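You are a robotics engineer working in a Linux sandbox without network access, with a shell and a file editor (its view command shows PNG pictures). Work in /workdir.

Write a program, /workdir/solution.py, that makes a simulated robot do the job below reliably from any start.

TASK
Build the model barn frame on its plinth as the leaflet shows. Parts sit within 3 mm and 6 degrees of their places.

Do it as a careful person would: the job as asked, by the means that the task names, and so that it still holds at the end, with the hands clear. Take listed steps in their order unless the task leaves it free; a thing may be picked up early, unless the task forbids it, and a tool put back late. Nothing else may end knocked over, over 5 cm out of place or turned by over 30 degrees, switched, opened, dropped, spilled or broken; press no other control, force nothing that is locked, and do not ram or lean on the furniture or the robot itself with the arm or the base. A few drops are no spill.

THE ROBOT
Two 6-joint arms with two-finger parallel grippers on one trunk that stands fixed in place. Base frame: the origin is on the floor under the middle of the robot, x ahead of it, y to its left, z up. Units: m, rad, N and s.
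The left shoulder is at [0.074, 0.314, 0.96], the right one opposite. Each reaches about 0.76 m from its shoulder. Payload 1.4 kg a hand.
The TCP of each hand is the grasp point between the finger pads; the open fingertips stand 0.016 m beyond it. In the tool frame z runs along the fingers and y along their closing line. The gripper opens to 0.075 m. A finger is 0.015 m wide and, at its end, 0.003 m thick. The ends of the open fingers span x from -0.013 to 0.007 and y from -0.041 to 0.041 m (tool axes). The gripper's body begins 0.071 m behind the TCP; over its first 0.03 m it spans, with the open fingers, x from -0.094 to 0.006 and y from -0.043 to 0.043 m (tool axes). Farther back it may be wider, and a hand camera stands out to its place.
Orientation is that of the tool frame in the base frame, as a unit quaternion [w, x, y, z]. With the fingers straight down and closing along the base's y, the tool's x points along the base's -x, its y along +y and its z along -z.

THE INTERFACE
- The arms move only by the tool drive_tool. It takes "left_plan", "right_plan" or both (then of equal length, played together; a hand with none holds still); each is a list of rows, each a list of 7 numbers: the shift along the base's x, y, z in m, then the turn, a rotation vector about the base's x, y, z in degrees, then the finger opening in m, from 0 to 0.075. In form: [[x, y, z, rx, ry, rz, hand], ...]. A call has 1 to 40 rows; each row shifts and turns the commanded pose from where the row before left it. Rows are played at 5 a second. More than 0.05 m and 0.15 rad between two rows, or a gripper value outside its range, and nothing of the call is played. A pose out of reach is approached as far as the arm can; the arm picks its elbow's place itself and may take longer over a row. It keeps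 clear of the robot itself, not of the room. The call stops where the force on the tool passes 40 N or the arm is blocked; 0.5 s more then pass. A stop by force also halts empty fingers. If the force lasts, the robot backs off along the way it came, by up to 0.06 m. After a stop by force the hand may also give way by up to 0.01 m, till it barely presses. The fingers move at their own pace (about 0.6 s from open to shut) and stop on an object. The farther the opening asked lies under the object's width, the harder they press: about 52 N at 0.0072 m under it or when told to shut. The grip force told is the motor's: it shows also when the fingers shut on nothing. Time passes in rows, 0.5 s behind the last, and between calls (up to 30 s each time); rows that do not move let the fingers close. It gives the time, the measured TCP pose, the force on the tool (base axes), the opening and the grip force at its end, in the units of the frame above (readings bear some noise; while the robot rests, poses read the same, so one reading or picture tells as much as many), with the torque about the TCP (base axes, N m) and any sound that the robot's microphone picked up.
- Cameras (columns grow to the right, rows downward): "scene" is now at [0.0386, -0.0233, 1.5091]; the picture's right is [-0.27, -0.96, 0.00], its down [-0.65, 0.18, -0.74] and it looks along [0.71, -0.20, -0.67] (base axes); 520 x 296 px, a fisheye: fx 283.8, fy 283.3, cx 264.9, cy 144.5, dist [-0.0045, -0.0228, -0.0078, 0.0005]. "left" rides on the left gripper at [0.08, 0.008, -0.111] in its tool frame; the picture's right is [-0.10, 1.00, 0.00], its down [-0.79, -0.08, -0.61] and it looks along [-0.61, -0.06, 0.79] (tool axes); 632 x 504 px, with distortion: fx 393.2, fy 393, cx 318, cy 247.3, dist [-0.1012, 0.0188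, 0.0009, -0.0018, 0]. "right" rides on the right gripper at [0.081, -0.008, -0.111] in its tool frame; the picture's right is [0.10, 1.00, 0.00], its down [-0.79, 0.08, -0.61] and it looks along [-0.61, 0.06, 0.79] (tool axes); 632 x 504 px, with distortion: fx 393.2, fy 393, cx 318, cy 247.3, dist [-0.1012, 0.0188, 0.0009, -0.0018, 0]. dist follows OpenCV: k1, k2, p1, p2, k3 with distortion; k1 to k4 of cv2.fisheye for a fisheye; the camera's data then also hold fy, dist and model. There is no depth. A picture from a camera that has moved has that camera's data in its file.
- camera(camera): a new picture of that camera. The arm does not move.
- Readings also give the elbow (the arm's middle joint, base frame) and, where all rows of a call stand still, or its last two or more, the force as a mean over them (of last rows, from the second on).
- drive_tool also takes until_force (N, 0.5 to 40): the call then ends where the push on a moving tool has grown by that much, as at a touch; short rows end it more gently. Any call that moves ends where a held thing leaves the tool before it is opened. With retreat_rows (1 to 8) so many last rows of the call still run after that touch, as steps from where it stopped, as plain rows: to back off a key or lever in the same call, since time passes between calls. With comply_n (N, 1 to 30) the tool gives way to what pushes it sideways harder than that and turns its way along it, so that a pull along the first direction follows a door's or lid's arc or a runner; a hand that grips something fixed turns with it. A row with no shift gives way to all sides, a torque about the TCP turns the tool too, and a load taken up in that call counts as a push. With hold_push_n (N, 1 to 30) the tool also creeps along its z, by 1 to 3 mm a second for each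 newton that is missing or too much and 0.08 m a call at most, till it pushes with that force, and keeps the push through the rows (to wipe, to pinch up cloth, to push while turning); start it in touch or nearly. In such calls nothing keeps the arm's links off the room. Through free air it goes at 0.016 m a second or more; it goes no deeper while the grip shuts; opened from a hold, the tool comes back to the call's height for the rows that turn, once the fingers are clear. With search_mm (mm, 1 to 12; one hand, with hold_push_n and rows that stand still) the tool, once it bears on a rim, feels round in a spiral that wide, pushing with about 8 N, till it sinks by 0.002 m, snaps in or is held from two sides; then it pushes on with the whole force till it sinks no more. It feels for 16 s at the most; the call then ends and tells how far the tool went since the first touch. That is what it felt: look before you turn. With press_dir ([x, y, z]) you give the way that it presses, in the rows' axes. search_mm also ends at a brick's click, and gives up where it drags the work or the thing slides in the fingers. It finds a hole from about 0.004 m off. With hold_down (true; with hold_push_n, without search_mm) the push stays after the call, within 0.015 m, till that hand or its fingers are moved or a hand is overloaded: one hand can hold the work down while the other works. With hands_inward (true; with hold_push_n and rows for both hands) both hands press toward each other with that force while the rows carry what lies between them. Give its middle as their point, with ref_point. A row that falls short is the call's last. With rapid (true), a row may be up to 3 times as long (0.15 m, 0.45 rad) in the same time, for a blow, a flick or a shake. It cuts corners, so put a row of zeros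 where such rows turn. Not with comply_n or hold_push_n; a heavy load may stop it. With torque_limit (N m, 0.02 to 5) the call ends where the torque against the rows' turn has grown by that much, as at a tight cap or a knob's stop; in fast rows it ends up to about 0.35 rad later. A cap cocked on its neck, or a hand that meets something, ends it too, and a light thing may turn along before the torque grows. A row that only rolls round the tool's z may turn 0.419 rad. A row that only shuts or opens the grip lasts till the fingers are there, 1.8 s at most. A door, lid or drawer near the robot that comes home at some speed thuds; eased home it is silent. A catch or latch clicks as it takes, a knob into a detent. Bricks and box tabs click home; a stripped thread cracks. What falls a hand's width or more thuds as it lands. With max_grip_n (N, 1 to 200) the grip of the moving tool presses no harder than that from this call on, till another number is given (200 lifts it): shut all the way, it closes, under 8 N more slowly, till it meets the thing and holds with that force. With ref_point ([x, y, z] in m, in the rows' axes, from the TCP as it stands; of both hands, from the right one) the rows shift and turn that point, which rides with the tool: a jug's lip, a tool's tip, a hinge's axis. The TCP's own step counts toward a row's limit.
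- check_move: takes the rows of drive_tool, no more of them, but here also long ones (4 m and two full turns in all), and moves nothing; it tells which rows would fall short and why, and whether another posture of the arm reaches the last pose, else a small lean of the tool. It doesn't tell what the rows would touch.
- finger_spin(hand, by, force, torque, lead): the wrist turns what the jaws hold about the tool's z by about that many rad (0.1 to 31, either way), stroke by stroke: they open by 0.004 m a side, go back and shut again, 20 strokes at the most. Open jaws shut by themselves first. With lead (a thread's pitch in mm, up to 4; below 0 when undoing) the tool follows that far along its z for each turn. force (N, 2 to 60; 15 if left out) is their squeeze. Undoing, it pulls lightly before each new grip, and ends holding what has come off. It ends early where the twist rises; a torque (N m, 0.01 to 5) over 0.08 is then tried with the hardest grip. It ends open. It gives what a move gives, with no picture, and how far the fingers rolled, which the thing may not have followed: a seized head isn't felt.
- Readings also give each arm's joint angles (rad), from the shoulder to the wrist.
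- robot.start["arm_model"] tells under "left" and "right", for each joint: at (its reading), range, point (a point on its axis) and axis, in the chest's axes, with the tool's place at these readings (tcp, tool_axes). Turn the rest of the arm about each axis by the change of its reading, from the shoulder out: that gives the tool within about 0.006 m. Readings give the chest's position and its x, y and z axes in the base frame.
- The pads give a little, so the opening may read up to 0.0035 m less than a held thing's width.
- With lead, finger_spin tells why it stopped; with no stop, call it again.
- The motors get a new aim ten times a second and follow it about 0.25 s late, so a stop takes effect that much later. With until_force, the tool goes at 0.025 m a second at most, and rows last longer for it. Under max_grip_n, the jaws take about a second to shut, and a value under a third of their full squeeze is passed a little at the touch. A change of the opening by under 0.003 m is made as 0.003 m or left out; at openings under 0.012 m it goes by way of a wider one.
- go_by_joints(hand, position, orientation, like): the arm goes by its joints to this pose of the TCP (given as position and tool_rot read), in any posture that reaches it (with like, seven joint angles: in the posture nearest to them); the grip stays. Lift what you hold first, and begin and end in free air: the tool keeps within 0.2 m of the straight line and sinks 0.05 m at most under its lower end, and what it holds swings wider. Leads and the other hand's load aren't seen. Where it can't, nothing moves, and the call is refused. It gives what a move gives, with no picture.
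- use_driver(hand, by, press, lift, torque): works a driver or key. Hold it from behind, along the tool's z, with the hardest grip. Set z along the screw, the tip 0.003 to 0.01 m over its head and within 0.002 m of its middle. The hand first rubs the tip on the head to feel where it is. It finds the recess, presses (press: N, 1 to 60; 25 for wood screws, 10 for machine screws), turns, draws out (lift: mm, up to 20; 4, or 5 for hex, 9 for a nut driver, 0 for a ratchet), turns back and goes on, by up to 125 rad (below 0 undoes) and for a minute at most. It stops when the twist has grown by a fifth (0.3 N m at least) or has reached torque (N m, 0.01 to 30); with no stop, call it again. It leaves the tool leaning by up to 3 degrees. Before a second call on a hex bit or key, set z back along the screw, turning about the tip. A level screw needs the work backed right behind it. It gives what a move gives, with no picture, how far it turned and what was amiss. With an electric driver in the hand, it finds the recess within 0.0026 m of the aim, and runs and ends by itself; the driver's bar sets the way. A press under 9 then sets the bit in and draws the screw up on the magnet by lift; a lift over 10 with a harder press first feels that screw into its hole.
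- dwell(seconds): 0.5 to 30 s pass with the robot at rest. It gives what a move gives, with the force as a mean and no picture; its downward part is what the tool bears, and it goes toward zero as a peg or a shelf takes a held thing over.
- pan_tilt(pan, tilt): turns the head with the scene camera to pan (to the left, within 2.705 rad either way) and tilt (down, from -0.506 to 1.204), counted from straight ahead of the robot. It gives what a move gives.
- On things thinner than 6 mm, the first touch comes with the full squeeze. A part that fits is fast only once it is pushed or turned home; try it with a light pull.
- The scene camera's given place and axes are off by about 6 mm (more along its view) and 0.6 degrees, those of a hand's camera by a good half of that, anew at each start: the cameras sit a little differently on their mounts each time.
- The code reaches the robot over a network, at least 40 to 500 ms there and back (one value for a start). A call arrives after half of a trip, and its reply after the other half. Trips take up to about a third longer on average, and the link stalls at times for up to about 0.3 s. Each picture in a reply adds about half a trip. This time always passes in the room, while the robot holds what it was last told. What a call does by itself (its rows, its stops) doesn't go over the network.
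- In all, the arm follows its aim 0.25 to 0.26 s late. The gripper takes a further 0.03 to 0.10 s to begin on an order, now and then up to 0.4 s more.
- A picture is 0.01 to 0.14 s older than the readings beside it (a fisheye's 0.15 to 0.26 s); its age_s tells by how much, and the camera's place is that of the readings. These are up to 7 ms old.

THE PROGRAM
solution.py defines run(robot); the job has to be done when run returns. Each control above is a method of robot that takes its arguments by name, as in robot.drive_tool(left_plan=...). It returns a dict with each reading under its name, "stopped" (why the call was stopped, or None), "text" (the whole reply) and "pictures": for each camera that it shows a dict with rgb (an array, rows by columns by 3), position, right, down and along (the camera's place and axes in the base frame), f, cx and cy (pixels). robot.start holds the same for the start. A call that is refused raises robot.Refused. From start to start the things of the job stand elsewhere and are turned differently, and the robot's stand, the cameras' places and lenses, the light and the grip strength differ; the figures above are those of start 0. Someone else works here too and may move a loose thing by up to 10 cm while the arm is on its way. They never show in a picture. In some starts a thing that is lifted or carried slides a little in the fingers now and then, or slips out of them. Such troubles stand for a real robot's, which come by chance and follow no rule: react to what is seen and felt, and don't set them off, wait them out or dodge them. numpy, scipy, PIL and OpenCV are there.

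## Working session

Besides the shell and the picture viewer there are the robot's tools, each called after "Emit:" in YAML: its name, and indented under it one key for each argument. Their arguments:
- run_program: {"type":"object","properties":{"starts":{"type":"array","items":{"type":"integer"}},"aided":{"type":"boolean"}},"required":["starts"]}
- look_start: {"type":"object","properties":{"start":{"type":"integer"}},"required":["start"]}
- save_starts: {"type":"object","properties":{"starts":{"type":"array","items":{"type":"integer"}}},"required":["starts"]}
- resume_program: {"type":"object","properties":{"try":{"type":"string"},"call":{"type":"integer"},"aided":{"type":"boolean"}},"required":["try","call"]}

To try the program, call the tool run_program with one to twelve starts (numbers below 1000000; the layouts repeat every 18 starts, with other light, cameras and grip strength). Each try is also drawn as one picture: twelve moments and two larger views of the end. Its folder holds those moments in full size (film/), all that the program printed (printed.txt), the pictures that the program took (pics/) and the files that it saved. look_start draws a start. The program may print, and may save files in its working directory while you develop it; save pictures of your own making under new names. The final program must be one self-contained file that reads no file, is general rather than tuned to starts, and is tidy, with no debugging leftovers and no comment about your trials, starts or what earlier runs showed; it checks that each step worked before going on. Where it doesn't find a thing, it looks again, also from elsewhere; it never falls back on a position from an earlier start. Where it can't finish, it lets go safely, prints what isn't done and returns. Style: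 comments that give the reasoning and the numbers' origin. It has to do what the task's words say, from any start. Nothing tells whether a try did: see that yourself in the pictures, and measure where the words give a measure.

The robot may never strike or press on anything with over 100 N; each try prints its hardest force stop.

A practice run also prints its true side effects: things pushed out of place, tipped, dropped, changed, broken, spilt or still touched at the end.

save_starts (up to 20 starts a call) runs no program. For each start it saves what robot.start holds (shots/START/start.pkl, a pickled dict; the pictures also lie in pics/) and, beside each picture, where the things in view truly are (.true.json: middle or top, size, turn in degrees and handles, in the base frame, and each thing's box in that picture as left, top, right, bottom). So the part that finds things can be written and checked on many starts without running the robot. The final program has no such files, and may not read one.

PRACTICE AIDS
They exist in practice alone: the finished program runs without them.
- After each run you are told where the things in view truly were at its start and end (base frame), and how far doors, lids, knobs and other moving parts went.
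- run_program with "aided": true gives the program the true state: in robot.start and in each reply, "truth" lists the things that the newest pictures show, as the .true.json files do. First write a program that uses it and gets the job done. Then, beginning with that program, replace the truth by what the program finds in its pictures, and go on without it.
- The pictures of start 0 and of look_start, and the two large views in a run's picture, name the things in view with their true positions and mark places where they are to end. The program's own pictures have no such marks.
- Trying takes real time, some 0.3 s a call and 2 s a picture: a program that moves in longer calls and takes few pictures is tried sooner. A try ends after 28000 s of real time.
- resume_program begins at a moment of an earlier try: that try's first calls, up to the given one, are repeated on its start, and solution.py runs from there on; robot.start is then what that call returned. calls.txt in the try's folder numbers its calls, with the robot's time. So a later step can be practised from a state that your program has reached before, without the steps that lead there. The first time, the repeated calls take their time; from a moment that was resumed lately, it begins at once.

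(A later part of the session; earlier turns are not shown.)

Emit:
run_program:
  starts: [9]
  aided: true

```text
start 9: the program ran to its end; ended at 66 s after 41 calls; force stops 0; side effects: none; picture: runs/004_start9/film.png
truly, at the start (base frame, m): barn plinth middle [0.477, 0.015, 0.755], turned -91.0 degrees; barn post middle [0.331, 0.309, 0.805], turned -90.0 degrees; barn post middle [0.331, 0.254, 0.805], turned -90.0 degrees; barn post middle [0.331, 0.199, 0.805], turned -90.0 degrees; barn post middle [0.379, 0.309, 0.805], turned -90.0 degrees; barn post middle [0.379, 0.254, 0.805], turned -90.0 degrees; barn post middle [0.379, 0.199, 0.805], turned -90.0 degrees; wall plate middle [0.44, -0.164, 0.762], turned 0.0 degrees; wall plate middle [0.44, -0.208, 0.762], turned 0.0 degrees; roof truss middle [0.443, 0.254, 0.782], turned -90.0 degrees; roof truss middle [0.498, 0.254, 0.782], turned -90.0 degrees; roof truss middle [0.553, 0.254, 0.782], turned -90.0 degrees; roof purlin middle [0.44, -0.25, 0.765], turned 0.0 degrees; roof purlin middle [0.44, -0.29, 0.765], turned 0.0 degrees; ridge beam middle [0.44, -0.331, 0.768], turned 0.0 degrees; roof lantern middle [0.431, -0.382, 0.772], turned 124.0 degrees
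truly, at the end (base frame, m): barn plinth middle [0.477, 0.015, 0.755], turned -91.0 degrees; barn post middle [0.331, 0.309, 0.805], turned -90.0 degrees; barn post middle [0.331, 0.254, 0.805], turned -90.0 degrees; barn post middle [0.331, 0.199, 0.805], turned -90.0 degrees; barn post middle [0.379, 0.309, 0.805], turned -90.0 degrees; barn post middle [0.379, 0.254, 0.805], turned -90.0 degrees; barn post middle [0.379, 0.199, 0.805], turned -90.0 degrees; wall plate middle [0.44, -0.164, 0.762], turned 0.0 degrees; wall plate middle [0.44, -0.208, 0.762], turned 0.0 degrees; roof truss middle [0.443, 0.254, 0.782], turned -90.0 degrees; roof truss middle [0.498, 0.254, 0.782], turned -90.0 degrees; roof truss middle [0.553, 0.254, 0.782], turned -90.0 degrees; roof purlin middle [0.44, -0.25, 0.765], turned 0.0 degrees; roof purlin middle [0.44, -0.29, 0.765], turned 0.0 degrees; ridge beam middle [0.44, -0.331, 0.768], turned 0.0 degrees; roof lantern middle [0.431, -0.382, 0.772], turned 124.0 degrees
right [ 0.33 -0.3   1.  ] None [-1.5  2.2 -7.1] [ 0.3  1.1 -0.2] [-0.7, 0.7, -3.3] []
left [0.33 0.4  1.  ] None [-0.9 -1.4  0.6] [ 0.1 -0.2 -0.2] [-5.8, -1.1, -3.3] []
right [0.436 0.015 0.923] None [-21.3 -55.5  15.3] [ 1.3 -0.7  0.5] [-8.7, -5.9, -3.7] [('right hand out of reach, approached as far as the arm can', 'row 11 (row 11: joint 4 at its end (1 is at the shoulder); short by 0.03 m and 0.0 rad)')]
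right [ 0.494 -0.06   0.839] None [-17.6 -52.4  21.4] [ 1.  -1.4 -0.6] [-0.4, -0.1, 2.4] []
right [ 0.411 -0.08   0.79 ] None [-23.  -56.3   4.6] [-0.1  1.4  0.3] [2.3, 0.2, -2.0] []
right [ 0.411 -0.068  0.839] None [-19.1 -56.    6.8] [-0.6  0.7 -1. ] [4.6, 3.0, -1.1] []
right [ 0.4  -0.2   0.98] None [-22.2 -52.8  11.7] [ 0.9 -1.   1. ] [-5.3, -0.8, -2.4] []
right [ 0.399 -0.25   0.923] None [-19.6 -52.5  14.6] [ 0.7 -0.9 -0.1] [1.9, 0.4, 2.1] []
right [ 0.361 -0.19   0.805] None [-16.4 -54.2  15.6] [ 0.9 -0.9  0.5] [0.4, -1.9, 2.5] []
right [ 0.361 -0.29   0.805] None [-20.8 -52.6  12. ] [ 0.6 -0.3 -0.2] [-1.2, 1.1, 0.6] []
right [ 0.451 -0.33   0.805] None [-18.3 -50.2  14.9] [ 0.3 -1.3  0.1] [-6.9, 2.0, 1.0] []
right [ 0.319 -0.25   0.789] None [-18.5 -53.6   9.7] [0.5 0.6 0.6] [4.3, -1.5, -2.1] []
right [ 0.4  -0.3   0.95] None [-19.7 -51.2  12.5] [ 1.  -1.  -0.1] [-6.8, 2.0, -2.1] []
right [ 0.434 -0.382  0.833] None [-23.3 -49.3  12.4] [ 1.   0.  -0.3] [-5.1, 2.5, 0.5] []
right [ 0.391 -0.382  0.786] None [-23.  -53.    5.1] [ 0.5  1.1 -0.3] [4.2, -0.7, -2.1] []
right [ 0.4  -0.3   0.95] None [-22.1 -52.4  10.7] [ 0.8 -1.   0.5] [-6.8, 0.4, -2.6] []
right [ 0.426 -0.261  0.872] None [-18.8 -52.8  10. ] [0.6 0.1 0.4] [4.3, -0.4, 1.3] []
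right [ 0.426 -0.339  0.872] None [-21.5 -53.3  12. ] [-0.1 -0.2 -0.1] [-5.4, 1.1, -0.9] []
right [ 0.33 -0.4   1.  ] None [-18.2 -50.9   0.5] [1.5 0.7 0.9] [0.7, 0.4, -2.6] []
left [0.354 0.254 0.932] None [-0.1  0.3  7.7] [-0.3 -0.6 -0.2] [0.1, 0.8, 1.9] []
left [0.477 0.254 0.918] None [-1.1 -1.9  4.8] [-0.3 -0.5  0.5] [-10.5, 0.1, -1.8] []
left [0.556 0.254 0.863] None [-34.5  -2.7  21.3] [-0.5 -1.1  0.3] [-3.7, -0.3, -2.4] [('left hand out of reach, approached as far as the arm can', 'row 3 (row 3: joint 4 at its end (1 is at the shoulder); short by 0.023 m and 0.0 rad)')]
left [0.486 0.275 0.887] None [-39.4   1.7  19.4] [0.7 1.4 0.5] [7.1, -1.0, -0.2] []
left [0.4 0.3 1. ] None [-39.2  -2.3  14.9] [-0.9  1.  -0.5] [0.0, -1.4, -2.1] []
```

```bash
cd /workdir; cat > mont.py <<'E'
import cv2, numpy as np, sys, glob
# usage: mont.py out cols scale files...
out,cols,sc=sys.argv[1],int(sys.argv[2]),float(sys.argv[3])
ims=[]
for f in sys.argv[4:]:
    im=cv2.imread(f)
    if 'left' in f or 'right' in f: im=im[::-1,::-1]
    im=cv2.resize(im,(int(632*sc),int(504*sc)),interpolation=cv2.INTER_CUBIC if sc>1 else cv2.INTER_AREA)
    cv2.putText(im,f.split('/')[-1],(3,14),0,0.5,(0,255,255),1); ims.append(im)
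while len(ims)%cols: ims.append(ims[0]*0)
cv2.imwrite(out,np.vstack([np.hstack(ims[i:i+cols]) for i in range(0,len(ims),cols)]))
E
F=($(ls runs/004_start9/pics/*.png | grep -v 000_)); echo ${F[@]}; python3 mont.py tmp/a.png 3 1 ${F[@]:0:6}; python3 mont.py tmp/b.png 3 1 ${F[@]:6:6};  python3 mont.py tmp/c.png 3 1 ${F[@]:12:6}
```

```text
runs/004_start9/pics/005_right.png runs/004_start9/pics/007_right.png runs/004_start9/pics/009_right.png runs/004_start9/pics/012_right.png runs/004_start9/pics/015_right.png runs/004_start9/pics/018_right.png runs/004_start9/pics/020_right.png runs/004_start9/pics/022_right.png runs/004_start9/pics/025_right.png runs/004_start9/pics/028_right.png runs/004_start9/pics/031_right.png runs/004_start9/pics/035_right.png runs/004_start9/pics/038_right.png runs/004_start9/pics/042_left.png runs/004_start9/pics/044_left.png runs/004_start9/pics/046_left.png runs/004_start9/pics/049_left.png
```

View /workdir/tmp/a.png

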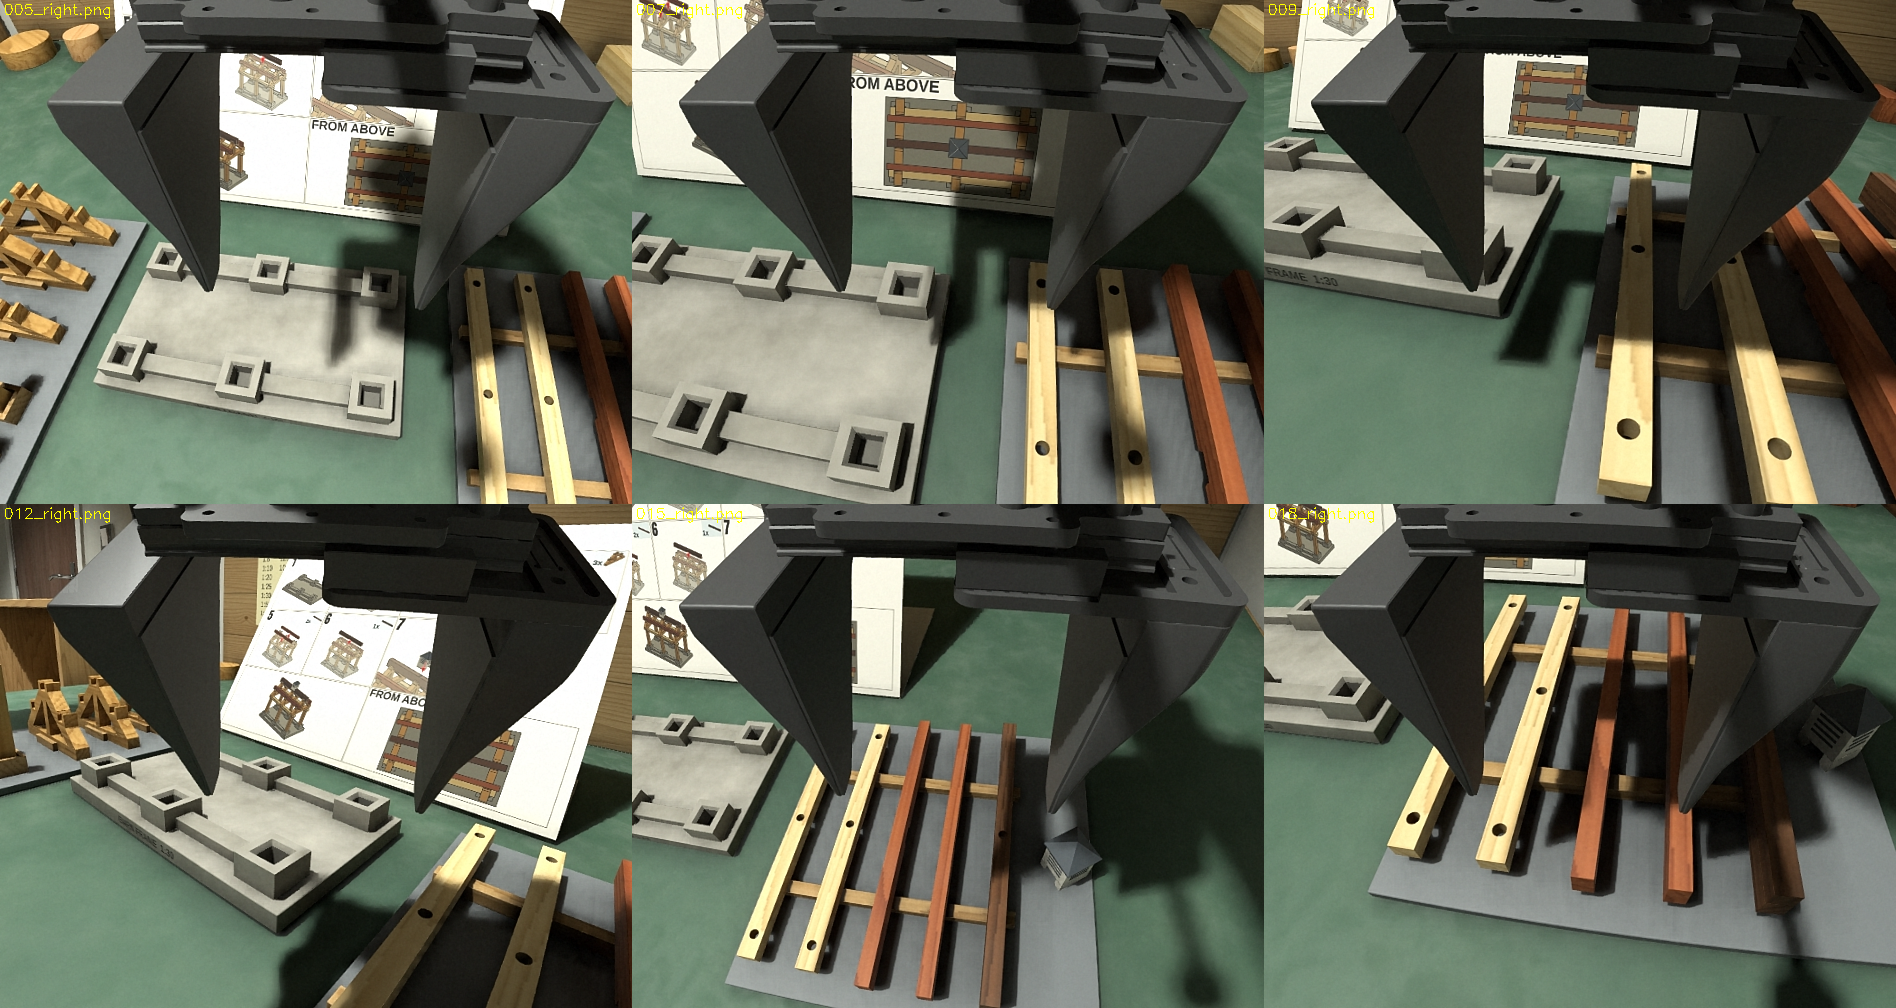

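View /workdir/tmp/b.png

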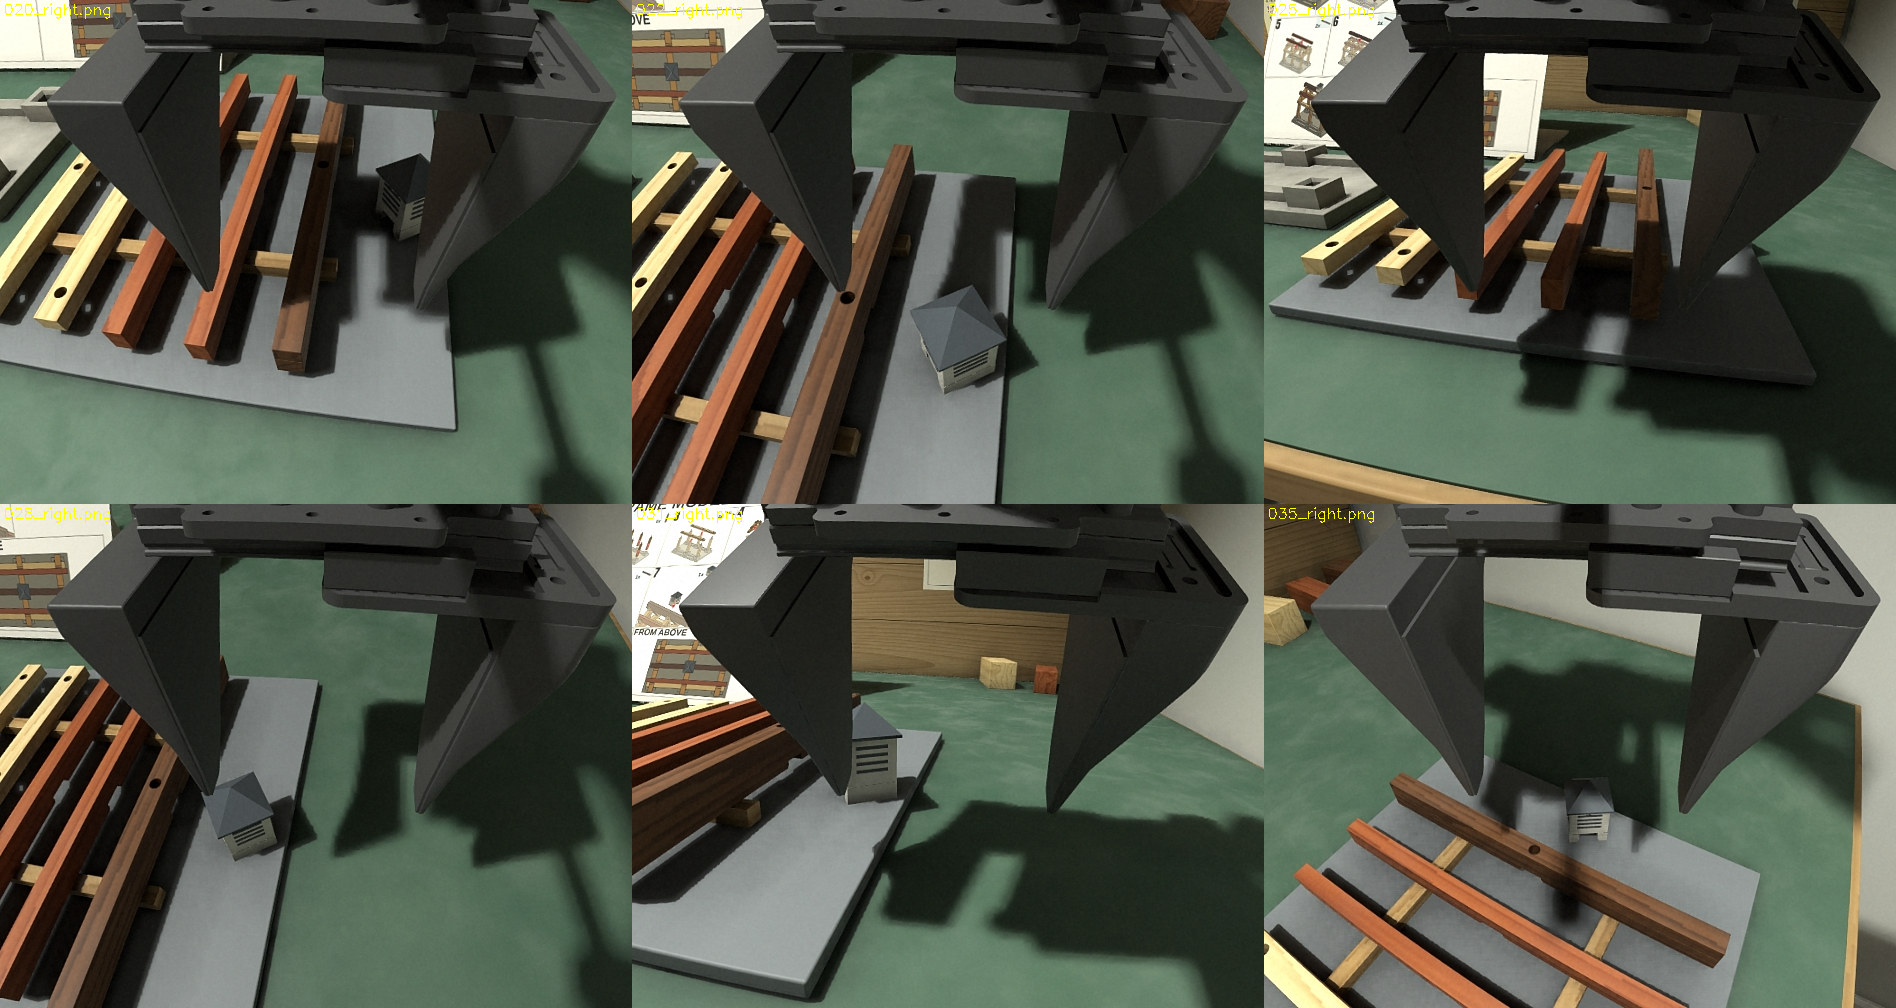

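View /workdir/tmp/c.png

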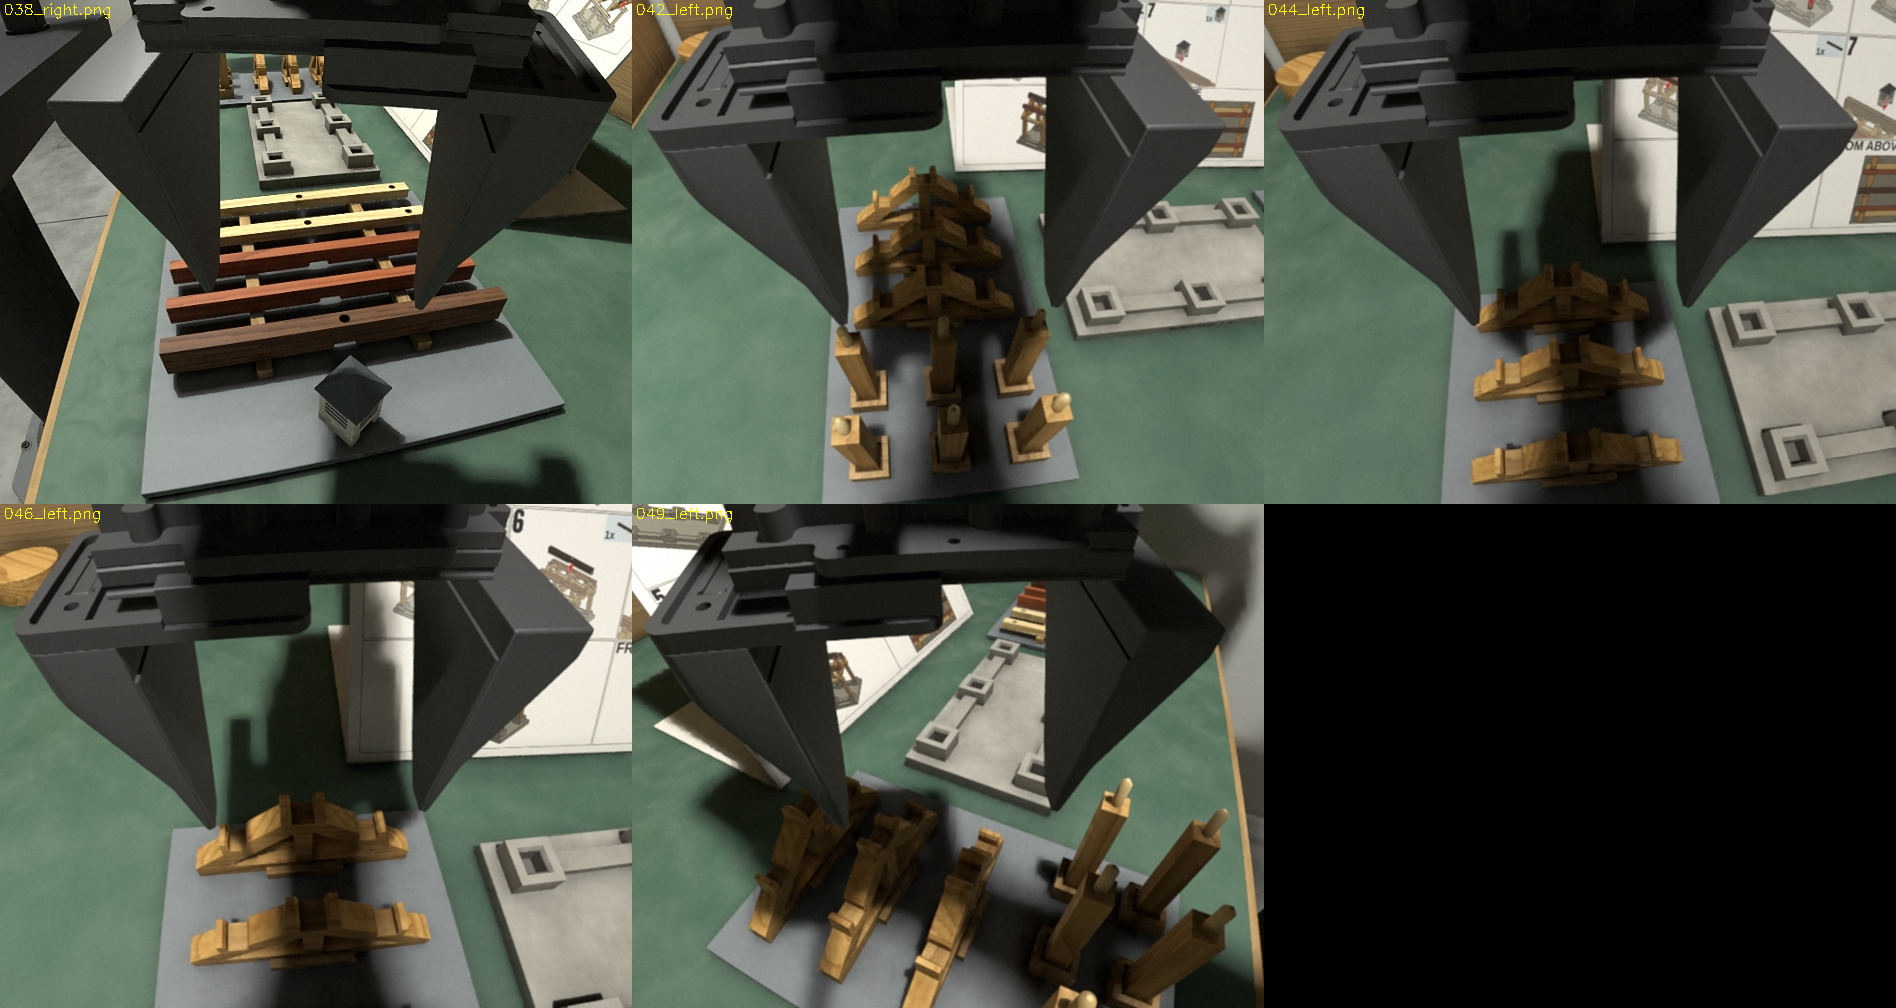

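```bash
cd /workdir
python3 - <<'E'
import pickle, numpy as np
for s in (0,1,5):
  d=pickle.load(open(f'/workdir/shots/{s}/start.pkl','rb'))
  for h in ('left','right'):
    m=d['arm_model'][h]; P=np.array(m['point']); A=np.array(m['axis']); q=np.array(m['at'])
    up=P[3]-P[1]; fo=P[4]-P[3]
    rad=np.cross(A[1],[0,0,1])
    ang=lambda v:np.arctan2(v@rad,v[2])
    T=np.array(m['tool_axes']).T
    z=T[:,2]
    print(h,'off',(P[1]-P[0])@rad,'L1',np.linalg.norm(up).round(4),'L2',np.linalg.norm(fo).round(4),'a1-q',(ang(up)-q[1]).round(4),'a2-q',(ang(fo)-q[1]-q[3]).round(4),
      'a3',(ang(A[4]*0+np.cross(A[5],A[4])*(1 if h=='left' else -1))-q[1]-q[3]-q[4]).round(4),'P4 in tool',((P[4]-m['tcp'])@T).round(4),'P5',((P[5]-m['tcp'])@T).round(4),'P6',((P[6]-m['tcp'])@T).round(4), 'az',np.arctan2(rad[1],rad[0]).round(4),q[0], (A[6]@T).round(3))
E
```

```text
left off 0.020014700000000014 L1 0.264 L2 0.2522 a1-q -0.0001 a2-q -0.2403 a3 -3.1416 P4 in tool [-0.0436  0.0005 -0.2403] P5 [-0.0728  0.0271 -0.1663] P6 [-0.044 -0.    -0.131] az 0.7667 -0.76672 [ 0. -0. -1.]
right off 0.020029600000000005 L1 0.264 L2 0.2522 a1-q -0.0001 a2-q -0.2401 a3 -3.1417 P4 in tool [-0.0434  0.0007 -0.2403] P5 [-0.0767  0.0221 -0.1664] P6 [-4.39e-02 -1.00e-04 -1.31e-01] az 0.6085 0.60842 [-0. -0.  1.]
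left off 0.020036279999999993 L1 0.264 L2 0.2523 a1-q -0.0001 a2-q -0.2404 a3 -3.1416 P4 in tool [-0.0442  0.0003 -0.2403] P5 [-0.0796 -0.0171 -0.1662] P6 [-0.044 -0.    -0.131] az -0.454 0.45413 [-0. -0. -1.]
right off 0.020014099999999986 L1 0.264 L2 0.2522 a1-q -0.0 a2-q -0.24 a3 -3.1416 P4 in tool [-0.0442 -0.0003 -0.2403] P5 [-0.0781  0.0199 -0.1662] P6 [-0.044  0.    -0.131] az 0.5437 0.54367 [-0.  0.  1.]
left off 0.01994284999999999 L1 0.264 L2 0.2522 a1-q 0.0005 a2-q -0.2402 a3 -3.1415 P4 in tool [-4.380e-02  2.000e-04 -2.404e-01] P5 [-0.0769  0.0219 -0.1663] P6 [-0.044  -0.     -0.1311] az 0.598 -0.59795 [ 0.  0. -1.]
right off 0.019972829999999983 L1 0.264 L2 0.2523 a1-q 0.0001 a2-q -0.2401 a3 -3.1415 P4 in tool [-0.0435  0.0006 -0.2403] P5 [-0.0738  0.0259 -0.1664] P6 [-0.044  0.    -0.131] az 0.7279 0.72798 [ 0. -0.  1.]
```

```bash
cd /workdir; mkdir -p src; cat > src/kin.py <<'E'
import numpy as np, pickle, cv2
from scipy.spatial.transform import Rotation as Rot
DOWN=np.diag([-1.,1,-1])
def q2R(q): return Rot.from_quat([q[1],q[2],q[3],q[0]]).as_matrix()
def rot(ax,deg): return Rot.from_euler(ax,deg,degrees=True).as_matrix()
def rv(R): return Rot.from_matrix(R).as_rotvec()
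def ev(w): return Rot.from_rotvec(w).as_matrix()
BASE={'left':np.array([0.06,0.3,0.96]),'right':np.array([0.06,-0.3,0.96])}
L1,L2,L3,BEND=0.264,0.2522,0.0739,0.2402
WR=np.array([-0.044,0,-0.1664])
LO=np.array([-2.583,-1.536,0.035,-1.536,-1.536,-2.059]);HI=np.array([2.583,2.059,3.054,1.536,1.536,2.059])
def Rz(a): c,s=np.cos(a),np.sin(a); return np.array([[c,-s,0],[s,c,0],[0,0,1]])
def Ry(a): c,s=np.cos(a),np.sin(a); return np.array([[c,0,s],[0,1,0],[-s,0,c]])
def Rx(a): c,s=np.cos(a),np.sin(a); return np.array([[1,0,0],[0,c,-s],[0,s,c]])
def fk(h,q):
    A=Rz(q[0]); p=BASE[h]+0.02*A[:,0]
    p=p+L1*(A@Ry(q[1]))[:,2]+L2*(A@Ry(q[1]+q[2]-BEND))[:,2]
    B=A@Ry(q[1]+q[2]+q[3]); p=p+L3*B[:,2]
    R=B@Rx(q[4])@Rz(q[5])
    return p-R@WR,R
def ik(h,p,R):
    W=p+R@WR-BASE[h]; az=np.arctan2(W[1],W[0]); A=Rz(az); M=A.T@R; W=A.T@W
    q5=-np.arcsin(np.clip(M[1,2],-1,1)); a3=np.arctan2(M[0,2],M[2,2])%(2*np.pi); q6=np.arctan2(M[1,0],M[1,1])
    r=W[0]-0.02-L3*np.sin(a3); z=W[2]-L3*np.cos(a3); d=np.hypot(r,z)
    c=(d*d-L1*L1-L2*L2)/(2*L1*L2)
    e=np.arccos(np.clip(c,-1,1)); a1=np.arctan2(r,z)-np.arctan2(L2*np.sin(e),L1+L2*np.cos(e))
    q=np.array([az,a1,e+BEND,a3-a1-e-BEND,q5,q6])
    m=min((q-LO).min(),(HI-q).min(),(L1+L2-d)*10)
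    return q,m
def joints(r,h):
    a=np.array(r[h+'_joint angles']); s=1 if h=='right' else -1
    return np.array([s*a[0],a[1],a[3],a[4],-s*(a[5]-np.pi/2),s*a[6]])
E
python3 - <<'E'
import sys; sys.path.insert(0,'/workdir/src')
from kin import *
for r in pickle.load(open('/workdir/runs/004_start9/log.pkl','rb'))[::2]:
    for h in ('left','right'):
        q,m=ik(h,np.array(r[h+'_position']),q2R(r[h+'_tool_rot']))
        print(h,q.round(3),(q-joints(r,h)).round(3),round(m,2))
E
```

```text
Traceback (most recent call last):
  File "<stdin>", line 5, in <module>
KeyError: 'left_position'
```

```bash
cd /workdir; python3 - <<'E'
import sys; sys.path.insert(0,'/workdir/src')
from kin import *
r=pickle.load(open('/workdir/runs/004_start9/log.pkl','rb'))[0]
print(r.keys(), r['text'], r['truth'][:2], {k:v for k,v in r['pictures']['right'].items() if k!='rgb'})
for s in range(0,18,3):
    r=pickle.load(open(f'/workdir/shots/{s}/start.pkl','rb'))
    for h in ('left','right'):
        q,m=ik(h,np.array(r[h+'_position']),q2R(r[h+'_tool_rot']))
        print(h,q.round(3),(q-joints(r,h)).round(3),round(m,2))
        p=r['pictures'][h]; R=q2R(r[h+'_tool_rot'])
        print('    ',(R.T@(p['position']-r[h+'_position'])).round(4),(R.T@p['along']).round(3),(R.T@p['right']).round(3),p['f'],p['cx'],p['cy'],p['dist'])
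E
```

```text
dict_keys(['stopped', 'text', 'taken', 'truth', 'pictures']) taken [{'name': 'barn plinth', 'centre': [0.477, 0.015, 0.755], 'size': [0.24, 0.14, 0.03], 'yaw': -91.0, 'tilt': 0, 'foot_top_z': [0.74, 0.77]}, {'name': 'barn post', 'centre': [0.331, 0.309, 0.805], 'size': [0.014, 0.014, 0.115], 'yaw': -90.0, 'tilt': 0, 'foot_top_z': [0.748, 0.863]}] {'position': array([ 0.3329, -0.0509,  1.0478]), 'right': array([-0.1026,  0.9946,  0.0184]), 'down': array([0.7809, 0.069 , 0.6208]), 'along': array([ 0.6162,  0.0781, -0.7837]), 'f': 393.2, 'cx': 318.0, 'cy': 247.3, 'fy': 393.0, 'dist': array([-0.1012,  0.0188,  0.0009, -0.0018,  0.    ]), 'model': 'radial', 'age_s': 0.027}
left [ 0.766  0.067  1.69   1.381 -0.01   0.756] [ 0.     0.001  0.001 -0.    -0.019 -0.001] 0.16
     [ 0.0806  0.0083 -0.1109] [-0.609 -0.061  0.791] [-0.098  0.995  0.002] 393.2 318.0 247.3 [-0.1012  0.0188  0.0009 -0.0018  0.    ]
right [ 0.609  0.383  1.451  1.307 -0.012  0.595] [ 0.     0.001 -0.001 -0.    -0.023  0.   ] 0.23
     [ 0.0797 -0.0083 -0.11  ] [-0.608  0.058  0.792] [0.096 0.995 0.001] 393.2 318.0 247.3 [-0.1012  0.0188  0.0009 -0.0018  0.    ]
left [ 0.604  0.112  1.803  1.24  -0.009  0.592] [-0.002  0.002 -0.002  0.001 -0.016  0.   ] 0.3
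     [ 0.0807  0.0074 -0.1105] [-0.609 -0.06   0.791] [-0.097  0.995  0.001] 393.2 318.0 247.3 [-0.1012  0.0188  0.0009 -0.0018  0.    ]
right [-5.66e-01  1.04e-01  1.81e+00  1.24e+00 -1.00e-03 -5.58e-01] [-0.001  0.001 -0.    -0.001 -0.001 -0.001] 0.3
     [ 0.0803 -0.0073 -0.1103] [-0.608  0.058  0.792] [0.096 0.995 0.001] 393.2 318.0 247.3 [-0.1012  0.0188  0.0009 -0.0018  0.    ]
left [ 0.501  0.098  1.695  1.355 -0.01   0.493] [-0.    -0.     0.002 -0.001 -0.019  0.001] 0.18
     [ 0.0805  0.0077 -0.1109] [-0.609 -0.061  0.791] [-0.097  0.995  0.002] 393.2 318.0 247.3 [-0.1012  0.0188  0.0009 -0.0018  0.    ]
right [-0.657  0.089  1.623  1.427  0.006 -0.645] [ 0.001 -0.002  0.002 -0.001  0.011  0.001] 0.11
     [ 0.0808 -0.0076 -0.1102] [-0.609  0.06   0.791] [ 0.097  0.995 -0.001] 393.2 318.0 247.3 [-0.1012  0.0188  0.0009 -0.0018  0.    ]
left [ 0.595  0.097  1.818  1.233 -0.004  0.587] [ 0.    -0.001  0.001 -0.001 -0.01   0.001] 0.3
     [ 0.081   0.008  -0.1104] [-0.607 -0.059  0.792] [-0.096  0.995  0.   ] 393.2 318.0 247.3 [-0.1012  0.0188  0.0009 -0.0018  0.    ]
right [ 0.539  0.265  1.606  1.269 -0.013  0.531] [-0.     0.001 -0.001  0.    -0.027  0.002] 0.27
     [ 0.0799 -0.008  -0.11  ] [-0.608  0.061  0.792] [ 0.098  0.995 -0.001] 393.2 318.0 247.3 [-0.1012  0.0188  0.0009 -0.0018  0.    ]
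left [ 0.594  0.098  1.63   1.429 -0.008  0.582] [ 0.001  0.    -0.     0.    -0.016  0.001] 0.11
     [ 0.0808  0.0082 -0.1107] [-0.609 -0.06   0.791] [-0.097  0.995  0.001] 393.2 318.0 247.3 [-0.1012  0.0188  0.0009 -0.0018  0.    ]
right [ 0.539  0.261  1.612  1.264 -0.002  0.525] [ 0.    -0.001 -0.001  0.    -0.004  0.   ] 0.27
     [ 0.0799 -0.0077 -0.1098] [-0.609  0.059  0.791] [0.098 0.995 0.002] 393.2 318.0 247.3 [-0.1012  0.0188  0.0009 -0.0018  0.    ]
left [ 0.689  0.096  1.817  1.232 -0.005  0.679] [ 0.001 -0.002  0.002 -0.002 -0.011 -0.   ] 0.3
     [ 0.0804  0.0085 -0.1108] [-0.607 -0.061  0.792] [-0.099  0.995  0.   ] 393.2 318.0 247.3 [-0.1012  0.0188  0.0009 -0.0018  0.    ]
right [-0.478  0.107  1.592  1.443  0.009 -0.47 ] [ 0.     0.001 -0.    -0.     0.018 -0.001] 0.09
     [ 0.08   -0.0084 -0.1097] [-0.609  0.059  0.791] [ 0.095  0.995 -0.002] 393.2 318.0 247.3 [-0.1012  0.0188  0.0009 -0.0018  0.    ]
```

```bash
cd /workdir; sed -i 's/-s\*(a\[5\]-np.pi\/2)/s*(a[5]-np.pi\/2)/' src/kin.py; cat > src/dev.py <<'E'
class Bot:
    def __init__(s,robot):
        s.robot=robot; s.r=robot.start; s.log=[]
        s.cmd={h:(np.array(s.r[h+'_position']),q2R(s.r[h+'_tool_rot'])) for h in BASE}
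        s.g={h:s.r[h+'_grip_width'] for h in BASE}; s.truth=robot.start.get('truth')
    def pose(s,h): return np.array(s.r[h+'_position']),q2R(s.r[h+'_tool_rot'])
    def path(s,h,poses,g=None,rest=2,**kw):
        g=min(0.075,s.g[h] if g is None else g); s.g[h]=g
        rows=[]; p0,R0=s.cmd[h]
        for p,R in poses:
            rows.append([float(x) for x in list(p-p0)+list(np.degrees(rv(R@R0.T)))+[g]]); p0,R0=p,R
        rows+=[[0]*6+[g]]*rest
        for i in range(0,len(rows),40):
            s.r=r=s.robot.drive_tool(**{h+'_plan':rows[i:i+40]},**kw)
            bad=[(k,v) for k,v in r.items() if 'reach' in k]
            if bad or r['stopped']: print('!!',h,r['stopped'],bad,r['text'][-400:] if r['stopped'] else ''); s.cmd[h]=s.pose(h); break
        else: s.cmd[h]=(p0,R0)
        s.log.append(dict(kind='move',h=h,cmd=s.cmd[h],r=r))
        return r
    def line(s,h,p,R,g=None,step=0.03,**kw):
        p0,R0=s.cmd[h]; p=np.array(p,float); w=rv(R@R0.T)
        n=int(max(np.linalg.norm(p-p0)/step,np.linalg.norm(w)/0.1))+1
        return s.path(h,[(p0+(p-p0)*k/n,ev(w*k/n)@R0) for k in range(1,n+1)],g,**kw)
    def jmove(s,h,p,R,g=None,**kw):
        q0,_=ik(h,*s.cmd[h]); q1,m=ik(h,np.array(p,float),R)
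        if m<0.02: print('unreachable',h,np.round(p,3),q1.round(2),m); return None
        n=int(np.abs(q1-q0).sum()/0.1)+1
        return s.path(h,[fk(h,q0+(q1-q0)*k/n) for k in range(1,n+1)],g,**kw)
    def pic(s,h,tag=''):
        r=s.robot.camera(camera=h); s.truth=r.get('truth'); s.log.append(dict(kind='pic',h=h,r=s.r,pic=r['pictures'][h],truth=s.truth,tag=tag,cmd=s.cmd.get(h))); return r['pictures'][h]
    def lookpose(s,tgt,dist,pitch,yaw=0,row=110,roll=0):
        R=rot('z',yaw)@rot('y',-pitch)@DOWN@rot('z',roll)
        al=np.array([-0.61,0,0.79]); dn=np.array([-0.79,0,-0.61])
        v=al+dn*(row-247)/393; v/=np.linalg.norm(v)
        return np.array(tgt)-R@(np.array([0.08,0,-0.111])+dist*v),R
    def look(s,h,*a,**k):
        if s.jmove(h,*s.lookpose(*a,**k)): s.pic(h)
    def thing(s,name,i=0): return [t for t in s.truth if t['name']==name][i]
    def save(s): pickle.dump(s.log,open('log.pkl','wb'))
E
cat > src/e1.py <<'E'
def run(robot):
    b=Bot(robot)
    b.jmove('right',[0.30,-0.35,0.98],DOWN)
    b.jmove('left',[0.28,0.45,0.98],DOWN)
    h='right'
    R=rot('z',30)@rot('y',-15)@DOWN
    b.jmove(h,[0.45,-0.1,0.88],R)
    # joint-wise play
    q0,_=ik(h,*b.cmd[h])
    for j in range(6):
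        for d in (0.03,0.034,0.038,0.03,0.02,0.01,0.0,-0.01,-0.02,-0.03,-0.034,0):
            q=q0.copy(); q[j]+=d
            r=b.path(h,[fk(h,q)],rest=2)
            qm,_=ik(h,*b.pose(h))
            print(j,d,(1000*(qm-q0)).round(1),r[h+'_force'],r[h+'_torque'])
    c=np.array(b.thing('barn plinth')['centre'])
    rng=np.random.default_rng(0)
    for h in ('right','left'):
        n=0
        while n<16:
            az=np.degrees(np.arctan2(*(c-BASE[h])[[1,0]]))
            p,R=b.lookpose(c+rng.uniform(-.03,.03,3)*[1,1,0],rng.uniform(0.2,0.33),rng.uniform(-5,35),az+rng.uniform(-70,70),rng.uniform(110,170),roll=rng.uniform(-10,10))
            cam=p+R@[0.08,0,-0.111]
            if ik(h,p,R)[1]<0.06 or p[2]<0.87 or cam[2]<0.93: continue
            b.jmove(h,p,R); b.pic(h); n+=1
        b.jmove(h,[0.3,np.sign(BASE[h][1])*0.4,0.98],DOWN)
    b.save()
E
cat src/kin.py src/dev.py src/e1.py > solution.py
```

```text
(no output)
```

Emit:
run_program:
  starts: [9]
  aided: true

```text
start 9: the program ran to its end; ended at 305 s after 145 calls; force stops 0; side effects: none; picture: runs/005_start9/film.png
truly, at the start (base frame, m): barn plinth middle [0.477, 0.015, 0.755], turned -91.0 degrees; barn post middle [0.331, 0.309, 0.805], turned -90.0 degrees; barn post middle [0.331, 0.254, 0.805], turned -90.0 degrees; barn post middle [0.331, 0.199, 0.805], turned -90.0 degrees; barn post middle [0.379, 0.309, 0.805], turned -90.0 degrees; barn post middle [0.379, 0.254, 0.805], turned -90.0 degrees; barn post middle [0.379, 0.199, 0.805], turned -90.0 degrees; wall plate middle [0.44, -0.164, 0.762], turned 0.0 degrees; wall plate middle [0.44, -0.208, 0.762], turned 0.0 degrees; roof truss middle [0.443, 0.254, 0.782], turned -90.0 degrees; roof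 truss middle [0.498, 0.254, 0.782], turned -90.0 degrees; roof truss middle [0.553, 0.254, 0.782], turned -90.0 degrees; roof purlin middle [0.44, -0.25, 0.765], turned 0.0 degrees; roof purlin middle [0.44, -0.29, 0.765], turned 0.0 degrees; ridge beam middle [0.44, -0.331, 0.768], turned 0.0 degrees; roof lantern middle [0.431, -0.382, 0.772], turned 124.0 degrees
truly, at the end (base frame, m): barn plinth middle [0.477, 0.015, 0.755], turned -91.0 degrees; barn post middle [0.331, 0.309, 0.805], turned -90.0 degrees; barn post middle [0.331, 0.254, 0.805], turned -90.0 degrees; barn post middle [0.331, 0.199, 0.805], turned -90.0 degrees; barn post middle [0.379, 0.309, 0.805], turned -90.0 degrees; barn post middle [0.379, 0.254, 0.805], turned -90.0 degrees; barn post middle [0.379, 0.199, 0.805], turned -90.0 degrees; wall plate middle [0.44, -0.164, 0.762], turned 0.0 degrees; wall plate middle [0.44, -0.208, 0.762], turned 0.0 degrees; roof truss middle [0.443, 0.254, 0.782], turned -90.0 degrees; roof truss middle [0.498, 0.254, 0.782], turned -90.0 degrees; roof truss middle [0.553, 0.254, 0.782], turned -90.0 degrees; roof purlin middle [0.44, -0.25, 0.765], turned 0.0 degrees; roof purlin middle [0.44, -0.29, 0.765], turned 0.0 degrees; ridge beam middle [0.44, -0.331, 0.768], turned 0.0 degrees; roof lantern middle [0.431, -0.382, 0.772], turned 124.0 degrees
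 0.1, 0.8] [-0.04, -0.02, 0.03]
3 0.01 [-3.6 -6.8 -1.9 23.5 -1.2 -9.9] [-1.1, -0.2, 0.9] [-0.09, 0.06, 0.01]
3 0.0 [-2.  -6.7 -1.4 12.9  1.2 -9.1] [-1.5, -1.3, 0.7] [0.0, 0.04, 0.01]
3 -0.01 [-1.2 -6.7 -2.   5.8  3.  -8.6] [-2.0, -2.3, 0.5] [0.02, 0.08, 0.03]
3 -0.02 [-1.2 -5.6 -3.  -2.7  2.7 -9. ] [-2.0, -1.8, 0.9] [-0.02, 0.04, 0.02]
3 -0.03 [ -3.   -6.9  -0.9 -22.4   0.2  -8.9] [1.1, 0.5, 1.1] [-0.07, 0.02, 0.03]
3 -0.034 [ -3.2  -7.1  -0.7 -22.5   0.2  -9.1] [-0.6, -0.5, 0.6] [-0.05, 0.02, -0.02]
3 0 [ -2.1  -6.7  -1.6 -15.8   1.2  -8.2] [1.2, 0.7, 1.7] [0.01, -0.1, -0.01]
4 0.03 [ -3.7  -8.4   1.3 -10.1  13.8  -9.1] [-1.5, -0.8, 0.1] [0.09, -0.05, 0.06]
4 0.034 [-1.9 -6.5 -1.3 -7.7 22.1 -8.5] [-1.1, -0.7, 0.6] [0.08, 0.0, 0.03]
4 0.038 [-4.1 -7.   0.3 -4.7 21.  -8. ] [-2.9, -2.9, -1.2] [0.08, -0.01, 0.03]
4 0.03 [-2.3 -6.8 -0.7 -4.  21.1 -8.8] [-1.8, -1.8, 0.1] [0.07, 0.01, 0.07]
4 0.02 [-2.4 -7.  -0.1 -4.9 19.2 -8.6] [-0.4, -0.5, 0.5] [-0.02, 0.0, 0.01]
4 0.01 [-2.7 -6.8 -0.4 -4.8 19.1 -8.8] [-1.7, -0.3, 0.3] [-0.02, -0.01, 0.01]
4 0.0 [-1.1 -8.   1.9 -5.9 19.6 -7.3] [-2.5, -0.5, 0.6] [-0.07, -0.03, 0.04]
4 -0.01 [-1.4 -6.3 -1.9 -2.4  6.8 -7.8] [-0.5, -0.1, 0.2] [-0.05, -0.05, 0.01]
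4 -0.02 [-1.6 -6.6 -0.1 -4.2 -5.6 -8.3] [-0.4, -0.9, -0.2] [-0.1, -0.06, 0.02]
4 -0.03 [ -1.1  -7.6   1.9  -5.3 -15.8  -8.3] [-0.9, -1.0, 0.6] [-0.05, -0.04, 0.04]
4 -0.034 [ -0.6  -7.5   2.1  -5.7 -15.7  -7.8] [-0.7, -0.2, 0.2] [-0.05, -0.06, 0.01]
4 0 [ -3.2  -7.   -0.3  -3.  -12.   -7. ] [-0.5, -0.2, 0.3] [0.02, 0.01, 0.03]
5 0.03 [ -2.7  -6.7  -0.7  -3.6 -10.7  16.4] [2.1, 1.3, 0.6] [0.01, 0.05, 0.08]
5 0.034 [ -2.7  -6.7  -0.7  -3.6 -10.7  16.4] [2.0, 1.2, 1.5] [0.0, 0.02, 0.1]
5 0.038 [-2.  -7.2  0.4 -4.3 -9.7 23.2] [2.5, 1.5, 1.7] [0.04, 0.03, 0.09]
5 0.03 [ -1.9  -7.    1.2  -3.3 -10.1  23.4] [-2.9, -1.4, -1.1] [0.07, 0.0, -0.01]
5 0.02 [ -1.9  -7.    1.2  -3.3 -10.1  23.4] [-3.4, -1.9, -1.1] [0.12, -0.01, 0.02]
5 0.01 [-0.8 -6.2 -0.6 -1.4 -6.2 22. ] [0.2, -0.3, 0.6] [0.03, 0.02, -0.05]
5 0.0 [-1.7 -7.   2.  -4.5 -6.3  4.4] [-1.0, 0.1, 1.5] [0.04, 0.02, -0.04]
5 -0.01 [-2.4 -5.4 -0.3 -1.7 -8.  -4.3] [-2.4, -0.9, -0.7] [0.07, -0.04, -0.04]
5 -0.02 [ -0.9  -5.5  -1.3   2.2  -5.2 -11.6] [-3.3, -1.4, -0.3] [0.1, -0.03, -0.07]
5 -0.03 [ -2.2  -7.1   1.1  -0.5  -6.6 -23.5] [2.4, 1.1, 0.9] [0.03, 0.06, -0.08]
5 -0.034 [ -2.4  -5.1  -1.9   2.4  -7.  -23.6] [0.8, 0.5, 1.1] [0.05, 0.06, -0.04]
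5 0 [ -1.9  -5.7  -0.5   1.6  -6.1 -16.9] [-0.1, -0.3, -1.3] [0.04, -0.04, 0.06]
```

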